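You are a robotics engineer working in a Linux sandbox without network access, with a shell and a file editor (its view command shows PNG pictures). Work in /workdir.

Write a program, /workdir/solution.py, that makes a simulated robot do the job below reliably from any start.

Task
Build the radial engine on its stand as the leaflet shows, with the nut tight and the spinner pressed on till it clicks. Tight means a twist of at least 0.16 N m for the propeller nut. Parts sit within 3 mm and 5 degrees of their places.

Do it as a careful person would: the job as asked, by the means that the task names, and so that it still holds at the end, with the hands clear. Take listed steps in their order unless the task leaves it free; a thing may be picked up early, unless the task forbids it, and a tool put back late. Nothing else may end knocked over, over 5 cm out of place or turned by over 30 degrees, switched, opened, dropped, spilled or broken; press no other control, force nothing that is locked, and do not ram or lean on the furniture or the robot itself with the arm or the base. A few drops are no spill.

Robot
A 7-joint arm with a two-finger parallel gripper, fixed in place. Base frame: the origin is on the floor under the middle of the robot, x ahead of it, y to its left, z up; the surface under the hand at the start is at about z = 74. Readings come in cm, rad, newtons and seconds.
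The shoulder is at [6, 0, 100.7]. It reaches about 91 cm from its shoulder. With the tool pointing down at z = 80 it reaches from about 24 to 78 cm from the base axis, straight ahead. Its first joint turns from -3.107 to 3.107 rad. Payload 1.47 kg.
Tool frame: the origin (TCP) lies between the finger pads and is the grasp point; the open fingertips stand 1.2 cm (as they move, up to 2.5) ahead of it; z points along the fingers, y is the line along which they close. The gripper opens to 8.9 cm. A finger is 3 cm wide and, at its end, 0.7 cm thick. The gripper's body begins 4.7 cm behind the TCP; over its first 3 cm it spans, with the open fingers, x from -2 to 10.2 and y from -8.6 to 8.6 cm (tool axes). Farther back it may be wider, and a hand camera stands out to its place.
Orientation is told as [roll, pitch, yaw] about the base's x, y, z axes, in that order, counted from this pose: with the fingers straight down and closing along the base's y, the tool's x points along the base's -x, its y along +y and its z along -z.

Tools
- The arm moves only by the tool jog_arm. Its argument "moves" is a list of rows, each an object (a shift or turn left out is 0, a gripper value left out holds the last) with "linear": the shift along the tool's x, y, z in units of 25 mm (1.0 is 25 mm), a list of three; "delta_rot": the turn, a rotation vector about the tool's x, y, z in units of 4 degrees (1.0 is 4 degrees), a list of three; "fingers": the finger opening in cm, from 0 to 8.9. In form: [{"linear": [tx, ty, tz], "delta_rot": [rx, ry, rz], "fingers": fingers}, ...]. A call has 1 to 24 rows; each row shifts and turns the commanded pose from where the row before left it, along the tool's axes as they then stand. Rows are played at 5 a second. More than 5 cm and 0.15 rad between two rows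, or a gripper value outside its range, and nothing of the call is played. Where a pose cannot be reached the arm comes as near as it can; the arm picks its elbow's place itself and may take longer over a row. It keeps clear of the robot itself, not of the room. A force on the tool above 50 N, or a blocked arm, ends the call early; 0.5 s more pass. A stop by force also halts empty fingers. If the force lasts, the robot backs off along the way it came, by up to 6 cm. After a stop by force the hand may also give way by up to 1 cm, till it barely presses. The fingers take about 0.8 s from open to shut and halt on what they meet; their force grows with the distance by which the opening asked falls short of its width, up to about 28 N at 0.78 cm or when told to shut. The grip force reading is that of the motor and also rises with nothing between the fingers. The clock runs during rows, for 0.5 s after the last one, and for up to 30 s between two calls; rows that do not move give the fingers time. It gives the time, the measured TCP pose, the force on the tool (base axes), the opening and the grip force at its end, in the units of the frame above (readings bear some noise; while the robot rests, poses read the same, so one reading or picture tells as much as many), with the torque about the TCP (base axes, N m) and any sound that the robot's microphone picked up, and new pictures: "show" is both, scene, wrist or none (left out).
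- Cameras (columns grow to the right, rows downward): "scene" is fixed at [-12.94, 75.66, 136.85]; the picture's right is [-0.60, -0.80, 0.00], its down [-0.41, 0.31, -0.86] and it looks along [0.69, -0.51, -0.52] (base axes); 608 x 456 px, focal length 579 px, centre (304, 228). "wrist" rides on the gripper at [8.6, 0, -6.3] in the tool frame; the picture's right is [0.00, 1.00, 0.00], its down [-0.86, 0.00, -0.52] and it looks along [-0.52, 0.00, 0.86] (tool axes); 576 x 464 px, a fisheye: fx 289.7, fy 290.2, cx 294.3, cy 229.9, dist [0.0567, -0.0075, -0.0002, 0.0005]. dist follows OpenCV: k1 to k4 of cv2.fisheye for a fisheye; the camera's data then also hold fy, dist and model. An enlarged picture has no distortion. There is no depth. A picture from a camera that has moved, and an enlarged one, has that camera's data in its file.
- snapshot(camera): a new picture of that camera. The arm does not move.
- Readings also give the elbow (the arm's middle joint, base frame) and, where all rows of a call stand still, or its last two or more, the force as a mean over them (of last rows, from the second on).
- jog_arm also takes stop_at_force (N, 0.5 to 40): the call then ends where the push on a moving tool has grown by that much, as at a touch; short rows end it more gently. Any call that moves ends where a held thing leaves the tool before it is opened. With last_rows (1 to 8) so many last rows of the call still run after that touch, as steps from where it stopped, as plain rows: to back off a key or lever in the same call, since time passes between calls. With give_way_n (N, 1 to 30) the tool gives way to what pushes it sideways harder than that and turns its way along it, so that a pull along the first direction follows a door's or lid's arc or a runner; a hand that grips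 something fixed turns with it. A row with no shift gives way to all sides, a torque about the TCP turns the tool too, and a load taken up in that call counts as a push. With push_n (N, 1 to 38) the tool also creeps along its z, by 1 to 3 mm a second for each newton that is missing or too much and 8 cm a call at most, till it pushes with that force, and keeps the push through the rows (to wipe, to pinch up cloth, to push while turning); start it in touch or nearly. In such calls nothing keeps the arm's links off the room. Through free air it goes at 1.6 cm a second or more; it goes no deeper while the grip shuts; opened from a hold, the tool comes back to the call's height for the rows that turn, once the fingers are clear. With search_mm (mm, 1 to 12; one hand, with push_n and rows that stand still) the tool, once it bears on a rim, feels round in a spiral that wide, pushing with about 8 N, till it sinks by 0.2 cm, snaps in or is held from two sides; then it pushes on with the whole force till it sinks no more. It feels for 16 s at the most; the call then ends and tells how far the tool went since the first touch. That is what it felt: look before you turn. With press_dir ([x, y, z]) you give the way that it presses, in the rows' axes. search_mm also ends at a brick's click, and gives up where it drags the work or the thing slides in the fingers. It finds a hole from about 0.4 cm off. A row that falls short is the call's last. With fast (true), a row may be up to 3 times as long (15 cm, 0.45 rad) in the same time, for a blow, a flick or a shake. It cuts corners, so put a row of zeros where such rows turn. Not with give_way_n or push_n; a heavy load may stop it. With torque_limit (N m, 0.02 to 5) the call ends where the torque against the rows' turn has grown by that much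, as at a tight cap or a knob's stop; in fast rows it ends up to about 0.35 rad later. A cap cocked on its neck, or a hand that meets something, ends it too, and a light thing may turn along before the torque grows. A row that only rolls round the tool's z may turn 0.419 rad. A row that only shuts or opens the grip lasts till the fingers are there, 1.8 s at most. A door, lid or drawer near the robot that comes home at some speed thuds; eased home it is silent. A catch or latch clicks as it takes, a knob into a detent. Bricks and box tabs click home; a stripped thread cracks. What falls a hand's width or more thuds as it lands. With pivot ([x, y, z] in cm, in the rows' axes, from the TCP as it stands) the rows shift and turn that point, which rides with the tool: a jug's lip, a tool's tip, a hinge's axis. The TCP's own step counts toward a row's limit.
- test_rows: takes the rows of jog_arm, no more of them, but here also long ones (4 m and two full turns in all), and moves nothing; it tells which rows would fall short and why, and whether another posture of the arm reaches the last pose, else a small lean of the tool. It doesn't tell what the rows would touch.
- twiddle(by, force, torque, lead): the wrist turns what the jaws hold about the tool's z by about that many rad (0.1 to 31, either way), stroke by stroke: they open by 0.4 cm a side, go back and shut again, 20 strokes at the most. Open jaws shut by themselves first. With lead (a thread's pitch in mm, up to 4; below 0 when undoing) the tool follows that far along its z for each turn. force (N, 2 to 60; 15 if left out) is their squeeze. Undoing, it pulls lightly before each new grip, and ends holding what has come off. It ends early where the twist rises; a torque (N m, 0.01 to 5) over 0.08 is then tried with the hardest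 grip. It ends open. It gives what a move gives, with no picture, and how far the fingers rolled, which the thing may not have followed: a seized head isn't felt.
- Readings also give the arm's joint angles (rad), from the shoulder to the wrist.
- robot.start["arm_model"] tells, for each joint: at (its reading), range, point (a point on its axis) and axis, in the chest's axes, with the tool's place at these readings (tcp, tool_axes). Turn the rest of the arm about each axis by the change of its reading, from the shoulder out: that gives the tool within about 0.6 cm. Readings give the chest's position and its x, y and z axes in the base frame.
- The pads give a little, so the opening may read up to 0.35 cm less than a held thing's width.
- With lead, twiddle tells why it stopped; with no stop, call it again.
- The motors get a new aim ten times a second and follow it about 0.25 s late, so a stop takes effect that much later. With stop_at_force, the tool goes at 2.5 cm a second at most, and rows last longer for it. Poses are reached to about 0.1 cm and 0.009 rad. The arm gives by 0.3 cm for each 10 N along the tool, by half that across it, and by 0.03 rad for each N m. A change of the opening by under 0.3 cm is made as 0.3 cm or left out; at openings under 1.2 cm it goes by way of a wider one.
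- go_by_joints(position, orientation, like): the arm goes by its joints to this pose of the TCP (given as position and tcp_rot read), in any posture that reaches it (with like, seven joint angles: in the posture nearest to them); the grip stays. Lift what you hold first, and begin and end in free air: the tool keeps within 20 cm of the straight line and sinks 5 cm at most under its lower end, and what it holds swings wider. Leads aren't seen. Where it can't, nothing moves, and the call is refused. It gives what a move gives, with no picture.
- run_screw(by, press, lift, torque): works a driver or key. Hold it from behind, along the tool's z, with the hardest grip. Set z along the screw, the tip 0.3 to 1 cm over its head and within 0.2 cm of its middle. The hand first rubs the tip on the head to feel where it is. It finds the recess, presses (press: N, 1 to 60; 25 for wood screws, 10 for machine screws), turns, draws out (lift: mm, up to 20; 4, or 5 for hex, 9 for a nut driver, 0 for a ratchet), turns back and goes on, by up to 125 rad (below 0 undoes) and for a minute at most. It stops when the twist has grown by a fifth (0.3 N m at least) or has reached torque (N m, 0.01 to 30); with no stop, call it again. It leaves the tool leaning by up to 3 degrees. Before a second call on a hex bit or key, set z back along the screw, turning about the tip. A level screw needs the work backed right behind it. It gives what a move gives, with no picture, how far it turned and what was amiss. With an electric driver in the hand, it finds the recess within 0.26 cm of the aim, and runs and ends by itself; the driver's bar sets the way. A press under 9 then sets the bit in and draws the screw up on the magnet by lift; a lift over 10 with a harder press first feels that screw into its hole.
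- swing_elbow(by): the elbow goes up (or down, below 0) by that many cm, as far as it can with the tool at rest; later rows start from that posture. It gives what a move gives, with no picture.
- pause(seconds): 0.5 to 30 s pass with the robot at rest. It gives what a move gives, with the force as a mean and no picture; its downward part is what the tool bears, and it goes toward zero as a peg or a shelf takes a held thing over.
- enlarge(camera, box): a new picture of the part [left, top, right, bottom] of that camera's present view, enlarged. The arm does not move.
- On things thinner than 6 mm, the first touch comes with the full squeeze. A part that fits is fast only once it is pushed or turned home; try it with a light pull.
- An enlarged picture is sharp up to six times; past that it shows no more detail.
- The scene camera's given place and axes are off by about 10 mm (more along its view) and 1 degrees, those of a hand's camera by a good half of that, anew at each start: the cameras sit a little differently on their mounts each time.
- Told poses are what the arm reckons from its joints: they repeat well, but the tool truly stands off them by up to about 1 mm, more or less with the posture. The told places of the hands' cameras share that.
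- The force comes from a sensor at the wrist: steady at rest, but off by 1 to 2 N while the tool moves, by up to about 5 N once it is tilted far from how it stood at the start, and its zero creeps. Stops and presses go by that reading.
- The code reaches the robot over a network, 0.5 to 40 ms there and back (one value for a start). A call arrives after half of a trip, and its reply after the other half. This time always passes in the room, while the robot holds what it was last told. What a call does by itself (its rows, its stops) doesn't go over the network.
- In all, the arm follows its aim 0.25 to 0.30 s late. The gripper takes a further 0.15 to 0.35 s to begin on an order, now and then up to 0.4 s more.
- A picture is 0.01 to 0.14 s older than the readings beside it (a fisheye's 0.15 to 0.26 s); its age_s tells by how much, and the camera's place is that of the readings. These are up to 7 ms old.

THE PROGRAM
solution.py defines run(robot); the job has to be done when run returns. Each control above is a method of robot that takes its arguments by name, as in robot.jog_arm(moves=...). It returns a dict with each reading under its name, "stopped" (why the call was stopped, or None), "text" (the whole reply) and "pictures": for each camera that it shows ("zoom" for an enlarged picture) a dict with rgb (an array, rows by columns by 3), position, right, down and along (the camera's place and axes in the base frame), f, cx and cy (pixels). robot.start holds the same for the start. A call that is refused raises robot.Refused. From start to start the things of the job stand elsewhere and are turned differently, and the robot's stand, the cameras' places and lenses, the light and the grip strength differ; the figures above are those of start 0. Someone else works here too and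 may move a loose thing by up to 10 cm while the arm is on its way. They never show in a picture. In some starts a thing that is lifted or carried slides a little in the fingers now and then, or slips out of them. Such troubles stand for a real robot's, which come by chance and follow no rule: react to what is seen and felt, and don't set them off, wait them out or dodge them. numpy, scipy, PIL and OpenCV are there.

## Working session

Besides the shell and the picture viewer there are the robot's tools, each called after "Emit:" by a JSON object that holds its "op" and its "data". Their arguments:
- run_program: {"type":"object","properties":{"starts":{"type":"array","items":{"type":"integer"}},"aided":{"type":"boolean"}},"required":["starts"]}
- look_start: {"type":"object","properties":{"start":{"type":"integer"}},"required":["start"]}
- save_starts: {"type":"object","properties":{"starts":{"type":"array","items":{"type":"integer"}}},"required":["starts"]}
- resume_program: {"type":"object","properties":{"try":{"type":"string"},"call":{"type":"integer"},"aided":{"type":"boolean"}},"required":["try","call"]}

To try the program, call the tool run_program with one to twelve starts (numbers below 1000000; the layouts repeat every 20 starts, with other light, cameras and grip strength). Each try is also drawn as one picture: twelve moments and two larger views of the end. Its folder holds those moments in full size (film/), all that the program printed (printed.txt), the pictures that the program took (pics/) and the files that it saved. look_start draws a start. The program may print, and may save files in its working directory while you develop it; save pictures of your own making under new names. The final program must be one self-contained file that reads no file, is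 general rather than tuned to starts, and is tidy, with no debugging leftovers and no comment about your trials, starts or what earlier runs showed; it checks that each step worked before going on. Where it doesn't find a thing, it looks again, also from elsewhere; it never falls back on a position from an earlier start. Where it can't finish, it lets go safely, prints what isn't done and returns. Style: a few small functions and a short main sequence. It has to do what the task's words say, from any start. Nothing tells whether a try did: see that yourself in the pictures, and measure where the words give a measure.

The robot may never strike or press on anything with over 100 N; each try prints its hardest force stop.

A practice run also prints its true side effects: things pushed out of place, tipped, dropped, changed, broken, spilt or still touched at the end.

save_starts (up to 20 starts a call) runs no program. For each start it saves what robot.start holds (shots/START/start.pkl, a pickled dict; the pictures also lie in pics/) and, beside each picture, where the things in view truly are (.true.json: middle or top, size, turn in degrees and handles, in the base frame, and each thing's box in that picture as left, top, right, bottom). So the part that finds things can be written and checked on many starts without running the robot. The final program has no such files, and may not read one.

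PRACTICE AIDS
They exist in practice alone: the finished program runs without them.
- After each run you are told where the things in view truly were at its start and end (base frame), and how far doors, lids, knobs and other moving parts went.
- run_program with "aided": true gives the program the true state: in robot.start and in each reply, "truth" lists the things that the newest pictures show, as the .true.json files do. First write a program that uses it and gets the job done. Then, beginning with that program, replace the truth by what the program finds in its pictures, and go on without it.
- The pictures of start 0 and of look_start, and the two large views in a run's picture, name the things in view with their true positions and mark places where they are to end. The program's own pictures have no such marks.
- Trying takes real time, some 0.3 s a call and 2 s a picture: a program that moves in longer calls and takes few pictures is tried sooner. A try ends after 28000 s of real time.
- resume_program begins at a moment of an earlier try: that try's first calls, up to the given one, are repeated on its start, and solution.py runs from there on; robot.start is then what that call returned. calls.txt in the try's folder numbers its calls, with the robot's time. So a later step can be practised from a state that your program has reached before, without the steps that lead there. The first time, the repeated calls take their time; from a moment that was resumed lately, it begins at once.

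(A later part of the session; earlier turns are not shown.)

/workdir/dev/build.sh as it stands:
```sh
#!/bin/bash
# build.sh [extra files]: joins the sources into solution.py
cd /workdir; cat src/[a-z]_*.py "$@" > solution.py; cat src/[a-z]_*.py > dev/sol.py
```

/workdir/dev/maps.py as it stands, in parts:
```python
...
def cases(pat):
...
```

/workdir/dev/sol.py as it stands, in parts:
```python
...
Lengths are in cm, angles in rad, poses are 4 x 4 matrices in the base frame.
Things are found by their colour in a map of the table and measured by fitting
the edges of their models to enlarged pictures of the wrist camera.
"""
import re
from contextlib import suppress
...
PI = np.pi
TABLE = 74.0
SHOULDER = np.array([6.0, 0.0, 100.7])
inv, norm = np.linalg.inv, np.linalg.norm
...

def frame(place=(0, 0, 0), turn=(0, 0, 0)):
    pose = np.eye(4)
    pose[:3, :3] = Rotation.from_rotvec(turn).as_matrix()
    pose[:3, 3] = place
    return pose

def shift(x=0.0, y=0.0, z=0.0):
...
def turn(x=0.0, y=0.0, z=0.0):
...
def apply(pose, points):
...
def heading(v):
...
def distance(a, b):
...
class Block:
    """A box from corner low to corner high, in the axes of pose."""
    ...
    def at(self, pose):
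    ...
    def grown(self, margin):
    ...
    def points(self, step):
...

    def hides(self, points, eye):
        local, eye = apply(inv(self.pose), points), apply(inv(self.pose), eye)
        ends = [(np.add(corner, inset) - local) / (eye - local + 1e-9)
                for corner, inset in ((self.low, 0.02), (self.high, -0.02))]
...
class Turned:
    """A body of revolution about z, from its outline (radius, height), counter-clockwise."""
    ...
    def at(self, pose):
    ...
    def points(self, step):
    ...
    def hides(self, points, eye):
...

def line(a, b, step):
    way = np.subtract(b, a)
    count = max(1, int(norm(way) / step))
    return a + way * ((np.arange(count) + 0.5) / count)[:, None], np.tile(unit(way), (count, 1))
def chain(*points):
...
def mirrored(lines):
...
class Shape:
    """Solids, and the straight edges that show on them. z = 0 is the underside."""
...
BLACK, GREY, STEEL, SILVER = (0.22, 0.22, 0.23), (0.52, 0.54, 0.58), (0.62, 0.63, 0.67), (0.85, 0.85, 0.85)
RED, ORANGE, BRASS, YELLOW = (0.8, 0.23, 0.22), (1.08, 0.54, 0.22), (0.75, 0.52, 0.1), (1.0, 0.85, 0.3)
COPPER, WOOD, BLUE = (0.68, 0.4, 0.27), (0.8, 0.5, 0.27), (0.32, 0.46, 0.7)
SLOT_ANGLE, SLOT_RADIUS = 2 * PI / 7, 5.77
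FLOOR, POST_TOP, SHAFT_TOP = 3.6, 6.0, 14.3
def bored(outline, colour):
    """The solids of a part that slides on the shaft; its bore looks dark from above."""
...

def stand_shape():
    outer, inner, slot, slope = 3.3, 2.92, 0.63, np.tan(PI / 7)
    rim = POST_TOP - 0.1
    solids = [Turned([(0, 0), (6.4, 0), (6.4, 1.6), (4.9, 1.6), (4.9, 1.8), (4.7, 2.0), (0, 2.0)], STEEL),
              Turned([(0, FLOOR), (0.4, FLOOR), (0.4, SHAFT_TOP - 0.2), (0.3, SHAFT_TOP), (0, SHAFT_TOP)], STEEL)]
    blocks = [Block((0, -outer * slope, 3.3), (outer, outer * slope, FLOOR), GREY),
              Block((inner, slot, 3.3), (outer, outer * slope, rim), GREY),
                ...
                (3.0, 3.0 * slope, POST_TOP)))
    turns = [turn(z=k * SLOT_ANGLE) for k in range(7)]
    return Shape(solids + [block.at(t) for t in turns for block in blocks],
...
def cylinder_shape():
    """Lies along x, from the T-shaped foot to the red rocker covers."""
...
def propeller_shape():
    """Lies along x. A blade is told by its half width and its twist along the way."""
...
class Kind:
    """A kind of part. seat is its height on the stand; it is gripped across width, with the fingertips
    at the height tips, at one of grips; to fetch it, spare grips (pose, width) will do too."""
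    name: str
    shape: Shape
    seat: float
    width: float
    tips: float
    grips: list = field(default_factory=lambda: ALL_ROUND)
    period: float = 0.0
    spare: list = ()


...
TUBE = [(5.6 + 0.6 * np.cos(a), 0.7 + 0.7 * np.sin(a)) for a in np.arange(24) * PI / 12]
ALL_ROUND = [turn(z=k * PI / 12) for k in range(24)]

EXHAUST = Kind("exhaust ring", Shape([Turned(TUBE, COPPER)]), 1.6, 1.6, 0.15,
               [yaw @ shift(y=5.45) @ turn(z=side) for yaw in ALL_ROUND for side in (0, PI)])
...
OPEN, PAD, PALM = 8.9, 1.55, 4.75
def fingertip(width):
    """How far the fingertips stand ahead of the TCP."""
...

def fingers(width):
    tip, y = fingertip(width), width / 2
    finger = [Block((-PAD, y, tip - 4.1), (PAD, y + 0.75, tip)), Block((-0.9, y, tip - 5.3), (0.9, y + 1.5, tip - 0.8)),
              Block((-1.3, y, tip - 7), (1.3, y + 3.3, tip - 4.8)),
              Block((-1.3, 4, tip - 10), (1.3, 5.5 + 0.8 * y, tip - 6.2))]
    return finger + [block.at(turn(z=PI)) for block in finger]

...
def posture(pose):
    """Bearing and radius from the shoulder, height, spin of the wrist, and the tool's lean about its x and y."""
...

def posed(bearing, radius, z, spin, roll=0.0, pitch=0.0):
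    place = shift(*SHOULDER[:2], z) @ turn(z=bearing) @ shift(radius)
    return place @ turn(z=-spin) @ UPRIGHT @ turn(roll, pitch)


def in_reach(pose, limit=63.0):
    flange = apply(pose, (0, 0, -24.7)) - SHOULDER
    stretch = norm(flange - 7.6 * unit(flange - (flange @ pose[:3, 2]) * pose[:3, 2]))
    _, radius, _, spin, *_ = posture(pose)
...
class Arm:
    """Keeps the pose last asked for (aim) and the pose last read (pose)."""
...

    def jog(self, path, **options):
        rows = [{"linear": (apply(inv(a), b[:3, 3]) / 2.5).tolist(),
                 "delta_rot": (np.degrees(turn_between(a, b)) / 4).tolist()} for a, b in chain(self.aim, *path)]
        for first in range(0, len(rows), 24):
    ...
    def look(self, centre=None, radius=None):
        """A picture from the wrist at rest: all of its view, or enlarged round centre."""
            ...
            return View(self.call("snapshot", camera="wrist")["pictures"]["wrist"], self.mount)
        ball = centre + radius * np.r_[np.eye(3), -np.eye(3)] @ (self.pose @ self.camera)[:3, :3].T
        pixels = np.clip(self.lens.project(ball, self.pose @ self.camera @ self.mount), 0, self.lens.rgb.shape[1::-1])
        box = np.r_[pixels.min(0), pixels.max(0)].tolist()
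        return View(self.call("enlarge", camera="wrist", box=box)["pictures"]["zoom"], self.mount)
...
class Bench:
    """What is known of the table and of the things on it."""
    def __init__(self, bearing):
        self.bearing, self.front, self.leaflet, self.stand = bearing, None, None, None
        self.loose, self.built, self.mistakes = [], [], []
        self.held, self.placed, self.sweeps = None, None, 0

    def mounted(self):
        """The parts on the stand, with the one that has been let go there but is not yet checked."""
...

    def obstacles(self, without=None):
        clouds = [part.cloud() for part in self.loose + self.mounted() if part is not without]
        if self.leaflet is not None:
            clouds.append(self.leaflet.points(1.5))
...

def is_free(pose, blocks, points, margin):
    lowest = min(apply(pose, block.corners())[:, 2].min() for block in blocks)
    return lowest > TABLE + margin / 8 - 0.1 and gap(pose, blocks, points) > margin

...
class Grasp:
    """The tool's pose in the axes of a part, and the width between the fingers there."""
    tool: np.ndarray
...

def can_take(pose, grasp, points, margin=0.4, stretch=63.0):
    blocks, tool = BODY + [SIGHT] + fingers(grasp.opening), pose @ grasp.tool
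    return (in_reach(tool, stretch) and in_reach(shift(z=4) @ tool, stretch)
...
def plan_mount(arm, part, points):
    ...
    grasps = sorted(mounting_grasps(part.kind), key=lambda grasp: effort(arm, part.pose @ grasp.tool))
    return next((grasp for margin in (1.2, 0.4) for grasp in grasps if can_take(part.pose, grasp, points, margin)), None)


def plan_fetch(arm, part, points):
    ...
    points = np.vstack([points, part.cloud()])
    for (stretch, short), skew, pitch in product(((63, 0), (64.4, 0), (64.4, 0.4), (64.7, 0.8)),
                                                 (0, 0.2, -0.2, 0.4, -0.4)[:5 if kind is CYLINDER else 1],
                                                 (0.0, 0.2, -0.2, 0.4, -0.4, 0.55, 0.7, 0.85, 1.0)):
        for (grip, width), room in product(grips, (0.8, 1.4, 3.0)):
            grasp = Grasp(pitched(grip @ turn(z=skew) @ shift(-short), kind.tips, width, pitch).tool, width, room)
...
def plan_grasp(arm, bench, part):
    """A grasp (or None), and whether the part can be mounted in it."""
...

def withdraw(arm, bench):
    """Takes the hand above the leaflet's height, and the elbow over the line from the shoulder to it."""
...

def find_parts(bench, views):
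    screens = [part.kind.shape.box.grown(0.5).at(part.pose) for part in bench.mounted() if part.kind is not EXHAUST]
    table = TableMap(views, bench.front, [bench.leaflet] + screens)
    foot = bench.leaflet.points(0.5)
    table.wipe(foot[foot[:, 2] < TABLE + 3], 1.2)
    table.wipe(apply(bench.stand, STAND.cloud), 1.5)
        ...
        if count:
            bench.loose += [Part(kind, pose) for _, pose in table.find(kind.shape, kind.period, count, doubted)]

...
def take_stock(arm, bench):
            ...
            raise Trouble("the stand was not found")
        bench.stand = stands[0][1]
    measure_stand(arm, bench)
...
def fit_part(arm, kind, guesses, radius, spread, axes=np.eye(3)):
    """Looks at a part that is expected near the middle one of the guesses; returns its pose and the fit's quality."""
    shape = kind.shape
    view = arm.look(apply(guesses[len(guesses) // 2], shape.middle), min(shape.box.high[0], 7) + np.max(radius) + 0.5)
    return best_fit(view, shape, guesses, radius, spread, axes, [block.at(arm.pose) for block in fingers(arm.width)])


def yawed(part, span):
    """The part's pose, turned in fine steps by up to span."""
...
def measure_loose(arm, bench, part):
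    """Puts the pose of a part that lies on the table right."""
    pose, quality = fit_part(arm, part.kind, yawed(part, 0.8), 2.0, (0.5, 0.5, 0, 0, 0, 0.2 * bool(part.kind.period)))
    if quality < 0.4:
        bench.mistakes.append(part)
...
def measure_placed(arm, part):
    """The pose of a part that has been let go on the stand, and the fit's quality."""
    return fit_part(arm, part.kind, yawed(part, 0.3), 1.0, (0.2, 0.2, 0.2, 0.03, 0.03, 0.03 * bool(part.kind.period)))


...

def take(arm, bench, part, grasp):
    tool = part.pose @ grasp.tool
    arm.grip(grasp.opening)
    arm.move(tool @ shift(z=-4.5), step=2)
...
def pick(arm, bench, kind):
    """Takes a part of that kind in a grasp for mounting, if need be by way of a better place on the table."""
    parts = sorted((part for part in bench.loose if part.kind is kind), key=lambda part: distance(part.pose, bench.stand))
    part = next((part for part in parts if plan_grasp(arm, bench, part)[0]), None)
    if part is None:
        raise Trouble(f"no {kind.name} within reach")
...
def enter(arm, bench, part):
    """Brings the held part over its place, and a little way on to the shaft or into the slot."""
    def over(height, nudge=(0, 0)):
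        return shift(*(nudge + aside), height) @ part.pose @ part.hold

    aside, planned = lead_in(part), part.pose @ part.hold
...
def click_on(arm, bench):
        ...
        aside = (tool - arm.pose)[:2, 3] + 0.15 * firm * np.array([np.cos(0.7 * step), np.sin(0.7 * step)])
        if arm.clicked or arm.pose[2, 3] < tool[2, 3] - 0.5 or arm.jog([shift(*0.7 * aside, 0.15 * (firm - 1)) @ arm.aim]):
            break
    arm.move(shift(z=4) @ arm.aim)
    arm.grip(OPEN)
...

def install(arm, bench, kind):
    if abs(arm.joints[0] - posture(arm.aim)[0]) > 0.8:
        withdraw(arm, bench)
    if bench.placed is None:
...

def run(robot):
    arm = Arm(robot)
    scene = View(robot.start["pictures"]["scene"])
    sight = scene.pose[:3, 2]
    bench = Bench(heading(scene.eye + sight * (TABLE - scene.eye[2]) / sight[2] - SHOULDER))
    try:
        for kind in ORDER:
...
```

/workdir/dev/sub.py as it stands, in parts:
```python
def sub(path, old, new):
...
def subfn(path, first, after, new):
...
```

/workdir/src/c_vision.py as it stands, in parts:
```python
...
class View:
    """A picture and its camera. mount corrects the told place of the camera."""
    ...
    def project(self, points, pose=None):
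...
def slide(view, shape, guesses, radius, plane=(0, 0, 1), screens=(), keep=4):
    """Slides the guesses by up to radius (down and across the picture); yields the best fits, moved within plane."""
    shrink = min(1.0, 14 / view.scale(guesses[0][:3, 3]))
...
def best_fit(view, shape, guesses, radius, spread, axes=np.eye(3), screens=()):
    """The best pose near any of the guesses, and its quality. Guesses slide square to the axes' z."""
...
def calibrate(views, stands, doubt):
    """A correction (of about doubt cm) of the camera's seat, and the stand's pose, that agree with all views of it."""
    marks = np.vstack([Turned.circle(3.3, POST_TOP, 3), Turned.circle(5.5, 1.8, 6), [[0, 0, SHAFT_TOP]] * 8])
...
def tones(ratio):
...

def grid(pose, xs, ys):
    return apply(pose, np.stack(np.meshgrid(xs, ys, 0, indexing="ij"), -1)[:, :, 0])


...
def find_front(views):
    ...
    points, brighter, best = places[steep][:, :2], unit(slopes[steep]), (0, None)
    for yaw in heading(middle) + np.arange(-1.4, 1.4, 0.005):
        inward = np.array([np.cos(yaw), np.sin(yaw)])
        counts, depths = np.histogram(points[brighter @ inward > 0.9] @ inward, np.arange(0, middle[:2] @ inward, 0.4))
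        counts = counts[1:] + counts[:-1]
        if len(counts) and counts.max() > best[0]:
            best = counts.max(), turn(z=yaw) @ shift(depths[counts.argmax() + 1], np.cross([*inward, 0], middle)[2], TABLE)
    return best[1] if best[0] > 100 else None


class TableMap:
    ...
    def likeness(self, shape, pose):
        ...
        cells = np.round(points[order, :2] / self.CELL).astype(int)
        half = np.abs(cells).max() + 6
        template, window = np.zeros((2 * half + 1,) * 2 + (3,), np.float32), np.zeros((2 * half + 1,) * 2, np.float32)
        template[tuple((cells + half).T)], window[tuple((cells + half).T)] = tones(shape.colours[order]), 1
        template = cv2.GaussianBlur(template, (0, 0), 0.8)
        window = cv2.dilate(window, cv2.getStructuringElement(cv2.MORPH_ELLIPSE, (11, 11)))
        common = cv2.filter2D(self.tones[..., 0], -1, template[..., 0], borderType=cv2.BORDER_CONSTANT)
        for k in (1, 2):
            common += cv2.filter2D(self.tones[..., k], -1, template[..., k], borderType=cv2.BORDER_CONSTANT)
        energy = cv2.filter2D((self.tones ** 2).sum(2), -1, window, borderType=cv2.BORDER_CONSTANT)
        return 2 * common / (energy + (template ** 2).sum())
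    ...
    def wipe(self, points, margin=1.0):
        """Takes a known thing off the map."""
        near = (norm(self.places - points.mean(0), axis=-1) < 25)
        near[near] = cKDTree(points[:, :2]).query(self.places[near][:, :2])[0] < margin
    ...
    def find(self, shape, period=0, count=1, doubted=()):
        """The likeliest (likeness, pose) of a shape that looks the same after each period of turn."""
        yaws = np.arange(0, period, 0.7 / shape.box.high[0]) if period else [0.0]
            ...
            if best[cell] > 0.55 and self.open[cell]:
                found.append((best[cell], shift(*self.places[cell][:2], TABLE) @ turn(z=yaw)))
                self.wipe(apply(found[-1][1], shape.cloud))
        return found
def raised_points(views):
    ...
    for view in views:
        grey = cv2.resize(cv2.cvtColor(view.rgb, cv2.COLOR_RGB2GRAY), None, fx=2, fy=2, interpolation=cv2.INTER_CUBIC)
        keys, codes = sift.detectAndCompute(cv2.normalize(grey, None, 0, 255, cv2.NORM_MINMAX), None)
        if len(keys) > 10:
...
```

```bash
cd /workdir/dev && cp -r ../src ../src_043 && python - <<'EOF'
from sub import *
# ---- base
sub('a_base.py','''def frame(place=(0, 0, 0), turn=(0, 0, 0)):
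    pose = np.eye(4)''','''def frame(place=(0, 0, 0), turn=(0, 0, 0)):
    """A pose from a place and a rotation vector."""
    pose = np.eye(4)''')
sub('a_base.py','''Things are found by their colour in a map of the table and measured by fitting
the edges of their models to enlarged pictures of the wrist camera.
''','''Things are found by their colour in a map of the table and measured by fitting
the edges of their models to enlarged pictures of the wrist camera. Each part is
measured before it is taken, in the hand, and once more in its place.
''')
# ---- shapes
sub('b_shapes.py','''    def hides(self, points, eye):
        local, eye =''','''    def hides(self, points, eye):
        """For each point, whether the block stands between it and eye."""
        local, eye =''')
sub('b_shapes.py','''def line(a, b, step):
''','''def line(a, b, step):
    """Points along a straight edge, and their directions."""
''')
sub('b_shapes.py','''def stand_shape():
    outer, inner, slot, slope = 3.3, 2.92, 0.63, np.tan(PI / 7)
    rim = POST_TOP - 0.1
''','''def stand_shape():
    """The foot, the shaft, and the seven-sided crankcase with a slot in each side."""
    outer, inner, slot, slope = 3.3, 2.92, 0.63, np.tan(PI / 7)
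    rim, outer_corner, inner_corner = POST_TOP - 0.1, outer * slope, inner * slope
''')
subfn('b_shapes.py','''    blocks = [Block((0, -outer * slope''','''    turns = [turn(z=k * SLOT_ANGLE)''','''    blocks = [Block((0, -outer_corner, 3.3), (outer, outer_corner, FLOOR), GREY),
              Block((inner, slot, 3.3), (outer, outer_corner, rim), GREY),
              Block((inner, -outer_corner, 3.3), (outer, -slot, rim), GREY)]
    side = mirrored(
        chain((outer, 0, 3.3), (outer, outer_corner, 3.3))
        + chain((outer, 0, FLOOR), (outer, slot, FLOOR), (outer, slot, rim), (outer, outer_corner, rim))
        + chain((inner, inner_corner, FLOOR), (inner, slot, FLOOR), (inner, slot, rim), (inner, inner_corner, rim))
        + chain((3.22, 3.22 * slope, POST_TOP), (3.22, 0.72, POST_TOP), (3.0, 0.72, POST_TOP),
                (3.0, 3.0 * slope, POST_TOP)))
''')
sub('b_shapes.py','''    """A kind of part. seat is its height on the stand; it is gripped across width, with the fingertips
    at the height tips, at one of grips; to fetch it, spare grips (pose, width) will do too."""
    name: str
    shape: Shape
    seat: float
    width: float
    tips: float
    grips: list = field(default_factory=lambda: ALL_ROUND)
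    period: float = 0.0
    spare: list = ()
''','''    """A kind of part."""
    name: str
    shape: Shape
    seat: float  # the height of its underside on the stand
    width: float  # between the fingers
    tips: float  # the height of the fingertips on it
    grips: list = field(default_factory=lambda: ALL_ROUND)  # where it is gripped for mounting
    period: float = 0.0  # the turn after which it looks the same; 0 for round parts
    spare: list = ()  # (grip, width) that only serve to fetch it
''')
subfn('b_shapes.py','''EXHAUST = Kind(''','''ORDER = ''','''EXHAUST = Kind("exhaust ring", Shape([Turned(TUBE, COPPER)]), seat=1.6, width=1.6, tips=0.15,
               grips=[yaw @ shift(y=5.45) @ turn(z=side) for yaw in ALL_ROUND for side in (0, PI)])
GEAR = Kind("cam gear", Shape(bored([(1.65, 0), (1.65, 1.15), (0.85, 1.15), (0.85, 3.4)], BRASS)),
            seat=FLOOR, width=1.7, tips=2.4)
CYLINDER = Kind("cylinder", cylinder_shape(), seat=FLOOR, width=2.5, tips=0.3, grips=[shift(x=1.3)], period=2 * PI,
                spare=[(shift(x=1.5) @ turn(z=PI), 2.5), (turn(z=PI / 2), 6.4), (turn(z=-PI / 2), 6.4)])
NOSE = Kind("nose case", Shape(bored([(3.6, 0), (3.6, 0.45), (2, 0.8), (2, 2.1), (1.25, 3)], BLUE)),
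            seat=POST_TOP, width=4.0, tips=1.2)
IGNITION = Kind("ignition ring", Shape([Turned([(2.05, 0), (2.8, 0), (2.8, 1), (2.2, 1), (2.05, 0.85)], ORANGE)]),
                seat=6.8, width=5.6, tips=0.25)
DRIVE = Kind("drive washer", Shape(bored([(1.34, 0), (1.34, 1)], SILVER)), seat=9.0, width=2.7, tips=0.2)
PROPELLER = Kind("propeller", propeller_shape(), seat=10.0, width=2.6, tips=0.2, grips=[turn(), turn(z=PI)],
                 period=PI, spare=[(yaw, 2.6) for k, yaw in enumerate(ALL_ROUND) if k % 12 in (1, 2, 10, 11)])
PRESSURE = Kind("pressure washer", Shape(bored([(1.1, 0), (1.1, 0.8)], BLACK)), seat=11.3, width=2.2, tips=0.2)
NUT = Kind("propeller nut", Shape(bored([(1.34, 0), (1.34, 1.1)], YELLOW)), seat=12.1, width=2.7, tips=0.25)
SPINNER = Kind("spinner", Shape([Turned(DOME, RED)]), seat=13.33, width=2.8, tips=0.25)
''')
sub('b_shapes.py','''ALL_ROUND = [turn''','''DOME = [(0, 0), (1.4, 0), (1.4, 1), (1.17, 1.77), (0.72, 2.47), (0.2, 2.9), (0, 2.9)]
ALL_ROUND = [turn''')
# ---- vision
sub('c_vision.py','''    """Slides the guesses by up to radius (down and across the picture); yields the best fits, moved within plane."""''',
'''    """Slides the guesses by up to radius (down and across the picture); yields the best, moved within plane."""''')
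sub('c_vision.py','''    """A correction (of about doubt cm) of the camera's seat, and the stand's pose, that agree with all views of it."""''',
'''    """Makes the views of the stand agree.

    Returns a correction (of about doubt cm) of the camera's mount, the stand's pose and the error in pixels.
    """''')
subfn('c_vision.py','''    for yaw in heading(middle) + np.arange(-1.4, 1.4, 0.005):''','''    return best[1] if''','''    for yaw in heading(middle) + np.arange(-1.4, 1.4, 0.005):
        inward, along = turn(z=yaw)[:2, :2].T
        bins = np.arange(0, middle[:2] @ inward, 0.4)
        counts = np.histogram(points[brighter @ inward > 0.9] @ inward, bins)[0]
        counts = counts[1:] + counts[:-1]
        if len(counts) and counts.max() > best[0]:
            best = counts.max(), turn(z=yaw) @ shift(bins[counts.argmax() + 1], middle[:2] @ along, TABLE)
''')
subfn('c_vision.py','''        half = np.abs(cells).max() + 6''','''        template = cv2.GaussianBlur''','''        half = np.abs(cells).max() + 6
        window = np.zeros((2 * half + 1, 2 * half + 1), np.float32)
        template = np.dstack([window] * 3)
        template[tuple((cells + half).T)], window[tuple((cells + half).T)] = tones(shape.colours[order]), 1
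''')
subfn('c_vision.py','''        common = cv2.filter2D(self.tones[..., 0]''','''        energy = ''','''        common = sum(cv2.filter2D(self.tones[..., k], -1, template[..., k], borderType=cv2.BORDER_CONSTANT)
                     for k in range(3))
''')
sub('c_vision.py','''        grey = cv2.resize(cv2.cvtColor(view.rgb, cv2.COLOR_RGB2GRAY), None, fx=2, fy=2, interpolation=cv2.INTER_CUBIC)
''','''        grey = cv2.cvtColor(view.rgb, cv2.COLOR_RGB2GRAY)
        grey = cv2.resize(grey, None, fx=2, fy=2, interpolation=cv2.INTER_CUBIC)
''')
sub('c_vision.py','''        """The likeliest (likeness, pose) of a shape that looks the same after each period of turn."""''',
'''        """The likeliest poses of a shape, which it takes off the map; doubted places come last."""''')
sub('c_vision.py','''                found.append((best[cell], shift(*self.places[cell][:2], TABLE) @ turn(z=yaw)))
                self.wipe(apply(found[-1][1], shape.cloud))''','''                found.append(shift(*self.places[cell][:2], TABLE) @ turn(z=yaw))
                self.wipe(apply(found[-1], shape.cloud))''')
sub('f_job.py','''for _, pose in table.find(''','''for pose in table.find(''')
sub('f_job.py','''bench.stand = stands[0][1]''','''bench.stand = stands[0]''')
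sub('c_vision.py','''        near = (norm(self.places - points.mean(0), axis=-1) < 25)''','''        near = norm(self.places - points.mean(0), axis=-1) < 25''')
sub('c_vision.py','''def grid(pose, xs, ys):
''','''def grid(pose, xs, ys):
    """Points in the xy plane of pose."""
''')
# ---- arm
sub('d_arm.py','''def fingers(width):
    tip, y = fingertip(width), width / 2
    finger = [Block((-PAD, y, tip - 4.1), (PAD, y + 0.75, tip)), Block((-0.9, y, tip - 5.3), (0.9, y + 1.5, tip - 0.8)),
''','''def fingers(width):
    """The room that the fingers and their links take up, in the tool's axes."""
    tip, y = fingertip(width), width / 2
    finger = [Block((-PAD, y, tip - 4.1), (PAD, y + 0.75, tip)),
              Block((-0.9, y, tip - 5.3), (0.9, y + 1.5, tip - 0.8)),
''')
sub('d_arm.py','''def posed(bearing, radius, z, spin, roll=0.0, pitch=0.0):
''','''def posed(bearing, radius, z, spin, roll=0.0, pitch=0.0):
    """The tool pose that has this posture."""
''')
sub('d_arm.py','''def in_reach(pose, limit=63.0):
''','''def in_reach(pose, limit=63.0):
    """Whether the wrist joint is within limit of the shoulder, and the tool not too near to it."""
''')
sub('d_arm.py','''    def jog(self, path, **options):
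''','''    def jog(self, path, **options):
        """Plays one row for each pose; returns why it stopped early, if it did."""
''')
sub('d_arm.py','''        ball = centre + radius * np.r_[np.eye(3), -np.eye(3)] @ (self.pose @ self.camera)[:3, :3].T
        pixels = np.clip(self.lens.project(ball, self.pose @ self.camera @ self.mount), 0, self.lens.rgb.shape[1::-1])
''','''        camera = self.pose @ self.camera
        ball = centre + radius * np.r_[np.eye(3), -np.eye(3)] @ camera[:3, :3].T
        pixels = np.clip(self.lens.project(ball, camera @ self.mount), 0, self.lens.rgb.shape[1::-1])
''')
# ---- plan
sub('e_plan.py','''        self.loose, self.built, self.mistakes = [], [], []
        self.held, self.placed, self.sweeps = None, None, 0
''','''        self.loose, self.built = [], []
        self.mistakes = []  # parts of the map that a closer look did not bear out
        self.held, self.placed, self.sweeps = None, None, 0
''')
sub('e_plan.py','''    def obstacles(self, without=None):
''','''    def obstacles(self, without=None):
        """Points on everything that stands on the table."""
''')
sub('e_plan.py','''def is_free(pose, blocks, points, margin):
''','''def is_free(pose, blocks, points, margin):
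    """Whether the blocks keep clear of the points and of the table."""
''')
sub('e_plan.py','''def can_take(pose, grasp, points, margin=0.4, stretch=63.0):
''','''def can_take(pose, grasp, points, margin, stretch=63.0):
    """Whether the open hand can come straight down to this grasp on a part at pose."""
''')
sub('e_plan.py','''    return next((grasp for margin in (1.2, 0.4) for grasp in grasps if can_take(part.pose, grasp, points, margin)), None)
''','''    for margin, grasp in product((1.2, 0.4), grasps):
        if can_take(part.pose, grasp, points, margin):
            return grasp
    return None
''')
sub('e_plan.py','''    for (stretch, short), skew, pitch in product(((63, 0), (64.4, 0), (64.4, 0.4), (64.7, 0.8)),
                                                 (0, 0.2, -0.2, 0.4, -0.4)[:5 if kind is CYLINDER else 1],
                                                 (0.0, 0.2, -0.2, 0.4, -0.4, 0.55, 0.7, 0.85, 1.0)):
''','''    reaches = (63, 0), (64.4, 0), (64.4, 0.4), (64.7, 0.8)
    skews = (0, 0.2, -0.2, 0.4, -0.4) if kind is CYLINDER else (0,)
    pitches = 0.0, 0.2, -0.2, 0.4, -0.4, 0.55, 0.7, 0.85, 1.0
    for (stretch, short), skew, pitch in product(reaches, skews, pitches):
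''')
sub('e_plan.py','''    """The tool's pose in the axes of a part, and the width between the fingers there."""''',
'''    """The tool's pose in the axes of a part, the width between the fingers, and their room on each side."""''')
# ---- job
sub('f_job.py','''def find_parts(bench, views):
    screens = [part.kind.shape.box.grown(0.5).at(part.pose) for part in bench.mounted() if part.kind is not EXHAUST]
''','''def find_parts(bench, views):
    """Lists the parts that still lie on the table."""
    screens = [part.kind.shape.box.grown(0.5).at(part.pose)
               for part in bench.mounted() if part.kind is not EXHAUST]
''')
sub('f_job.py','''    """Looks at a part that is expected near the middle one of the guesses; returns its pose and the fit's quality."""
    shape = kind.shape
    view = arm.look(apply(guesses[len(guesses) // 2], shape.middle), min(shape.box.high[0], 7) + np.max(radius) + 0.5)
    return best_fit(view, shape, guesses, radius, spread, axes, [block.at(arm.pose) for block in fingers(arm.width)])
''','''    """Looks at a part that is expected near the middle guess; returns its pose and the fit's quality."""
    shape = kind.shape
    centre = apply(guesses[len(guesses) // 2], shape.middle)
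    view = arm.look(centre, min(shape.box.high[0], 7) + np.max(radius) + 0.5)
    screens = [block.at(arm.pose) for block in fingers(arm.width)]
    return best_fit(view, shape, guesses, radius, spread, axes, screens)
''')
sub('f_job.py','''    pose, quality = fit_part(arm, part.kind, yawed(part, 0.8), 2.0, (0.5, 0.5, 0, 0, 0, 0.2 * bool(part.kind.period)))
''','''    spread = 0.5, 0.5, 0, 0, 0, 0.2 * bool(part.kind.period)
    pose, quality = fit_part(arm, part.kind, yawed(part, 0.8), 2.0, spread)
''')
sub('f_job.py','''    return fit_part(arm, part.kind, yawed(part, 0.3), 1.0, (0.2, 0.2, 0.2, 0.03, 0.03, 0.03 * bool(part.kind.period)))
''','''    spread = 0.2, 0.2, 0.2, 0.03, 0.03, 0.03 * bool(part.kind.period)
    return fit_part(arm, part.kind, yawed(part, 0.3), 1.0, spread)
''')
sub('f_job.py','''def take(arm, bench, part, grasp):
''','''def take(arm, bench, part, grasp):
    """Goes down gently from over the part and shuts the fingers on it."""
''')
sub('f_job.py','''    parts = sorted((part for part in bench.loose if part.kind is kind), key=lambda part: distance(part.pose, bench.stand))
    part = next((part for part in parts if plan_grasp(arm, bench, part)[0]), None)
''','''    parts = sorted(bench.loose, key=lambda part: distance(part.pose, bench.stand))
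    part = next((part for part in parts if part.kind is kind and plan_grasp(arm, bench, part)[0]), None)
''')
sub('f_job.py','''    def over(height, nudge=(0, 0)):
        return shift(*(nudge + aside), height) @ part.pose @ part.hold
''','''    def over(z, nudge=(0, 0)):
        return shift(*(nudge + aside), z) @ part.pose @ part.hold
''')
sub('f_job.py','''        if arm.clicked or arm.pose[2, 3] < tool[2, 3] - 0.5 or arm.jog([shift(*0.7 * aside, 0.15 * (firm - 1)) @ arm.aim]):
            break
''','''        goal = shift(*0.7 * aside, 0 if firm else -0.15) @ arm.aim
        if arm.clicked or arm.pose[2, 3] < tool[2, 3] - 0.5 or arm.jog([goal]):
            break
''')
sub('f_job.py','''def install(arm, bench, kind):
''','''def install(arm, bench, kind):
    """One step of the leaflet: mounts a part of that kind, fastens it if need be, and checks it."""
''')
sub('f_job.py','''def run(robot):
    arm = Arm(robot)
    scene = View(robot.start["pictures"]["scene"])
    sight = scene.pose[:3, 2]
    bench = Bench(heading(scene.eye + sight * (TABLE - scene.eye[2]) / sight[2] - SHOULDER))
''','''def run(robot):
    arm, bench = Arm(robot), Bench(work_bearing(View(robot.start["pictures"]["scene"])))
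''')
sub('f_job.py','''def withdraw(arm, bench):''','''def work_bearing(scene):
    """The direction from the shoulder to the spot on the table that the scene camera looks at."""
    sight = scene.pose[:3, 2]
    return heading(scene.eye + sight * (TABLE - scene.eye[2]) / sight[2] - SHOULDER)


def withdraw(arm, bench):''')
sub('f_job.py','''def install(arm, bench, kind):''','''# ---------------------------------------------------------------- the job

def install(arm, bench, kind):''')
EOF
bash build.sh dev/debug.py; cd ..; awk 'length>116 {print FILENAME": "FNR": "length}' src/*.py; wc -l dev/sol.py; cd dev; timeout 300 python maps.py 043_start5[56] 2>&1 | tail -3; cat > t21.py <<'EOF'
from maps import *
for d,n,b,views,truth in cases('043_start5'):
    if not b.built: print(d, np.abs(find_front(views)-b.front).max())
EOF
timeout 200 python t21.py 2>&1 | tail -6
```

```text
1387 dev/sol.py
78 0
043_start55 1.7763568394002505e-15
043_start56 3.552713678800501e-15
043_start57 0.0
043_start58 1.7763568394002505e-15
043_start59 3.552713678800501e-15
```

```bash
cd /workdir && bash dev/build.sh && cmp solution.py dev/sol.py && python -c "import solution"
```

```text
(no output)
```

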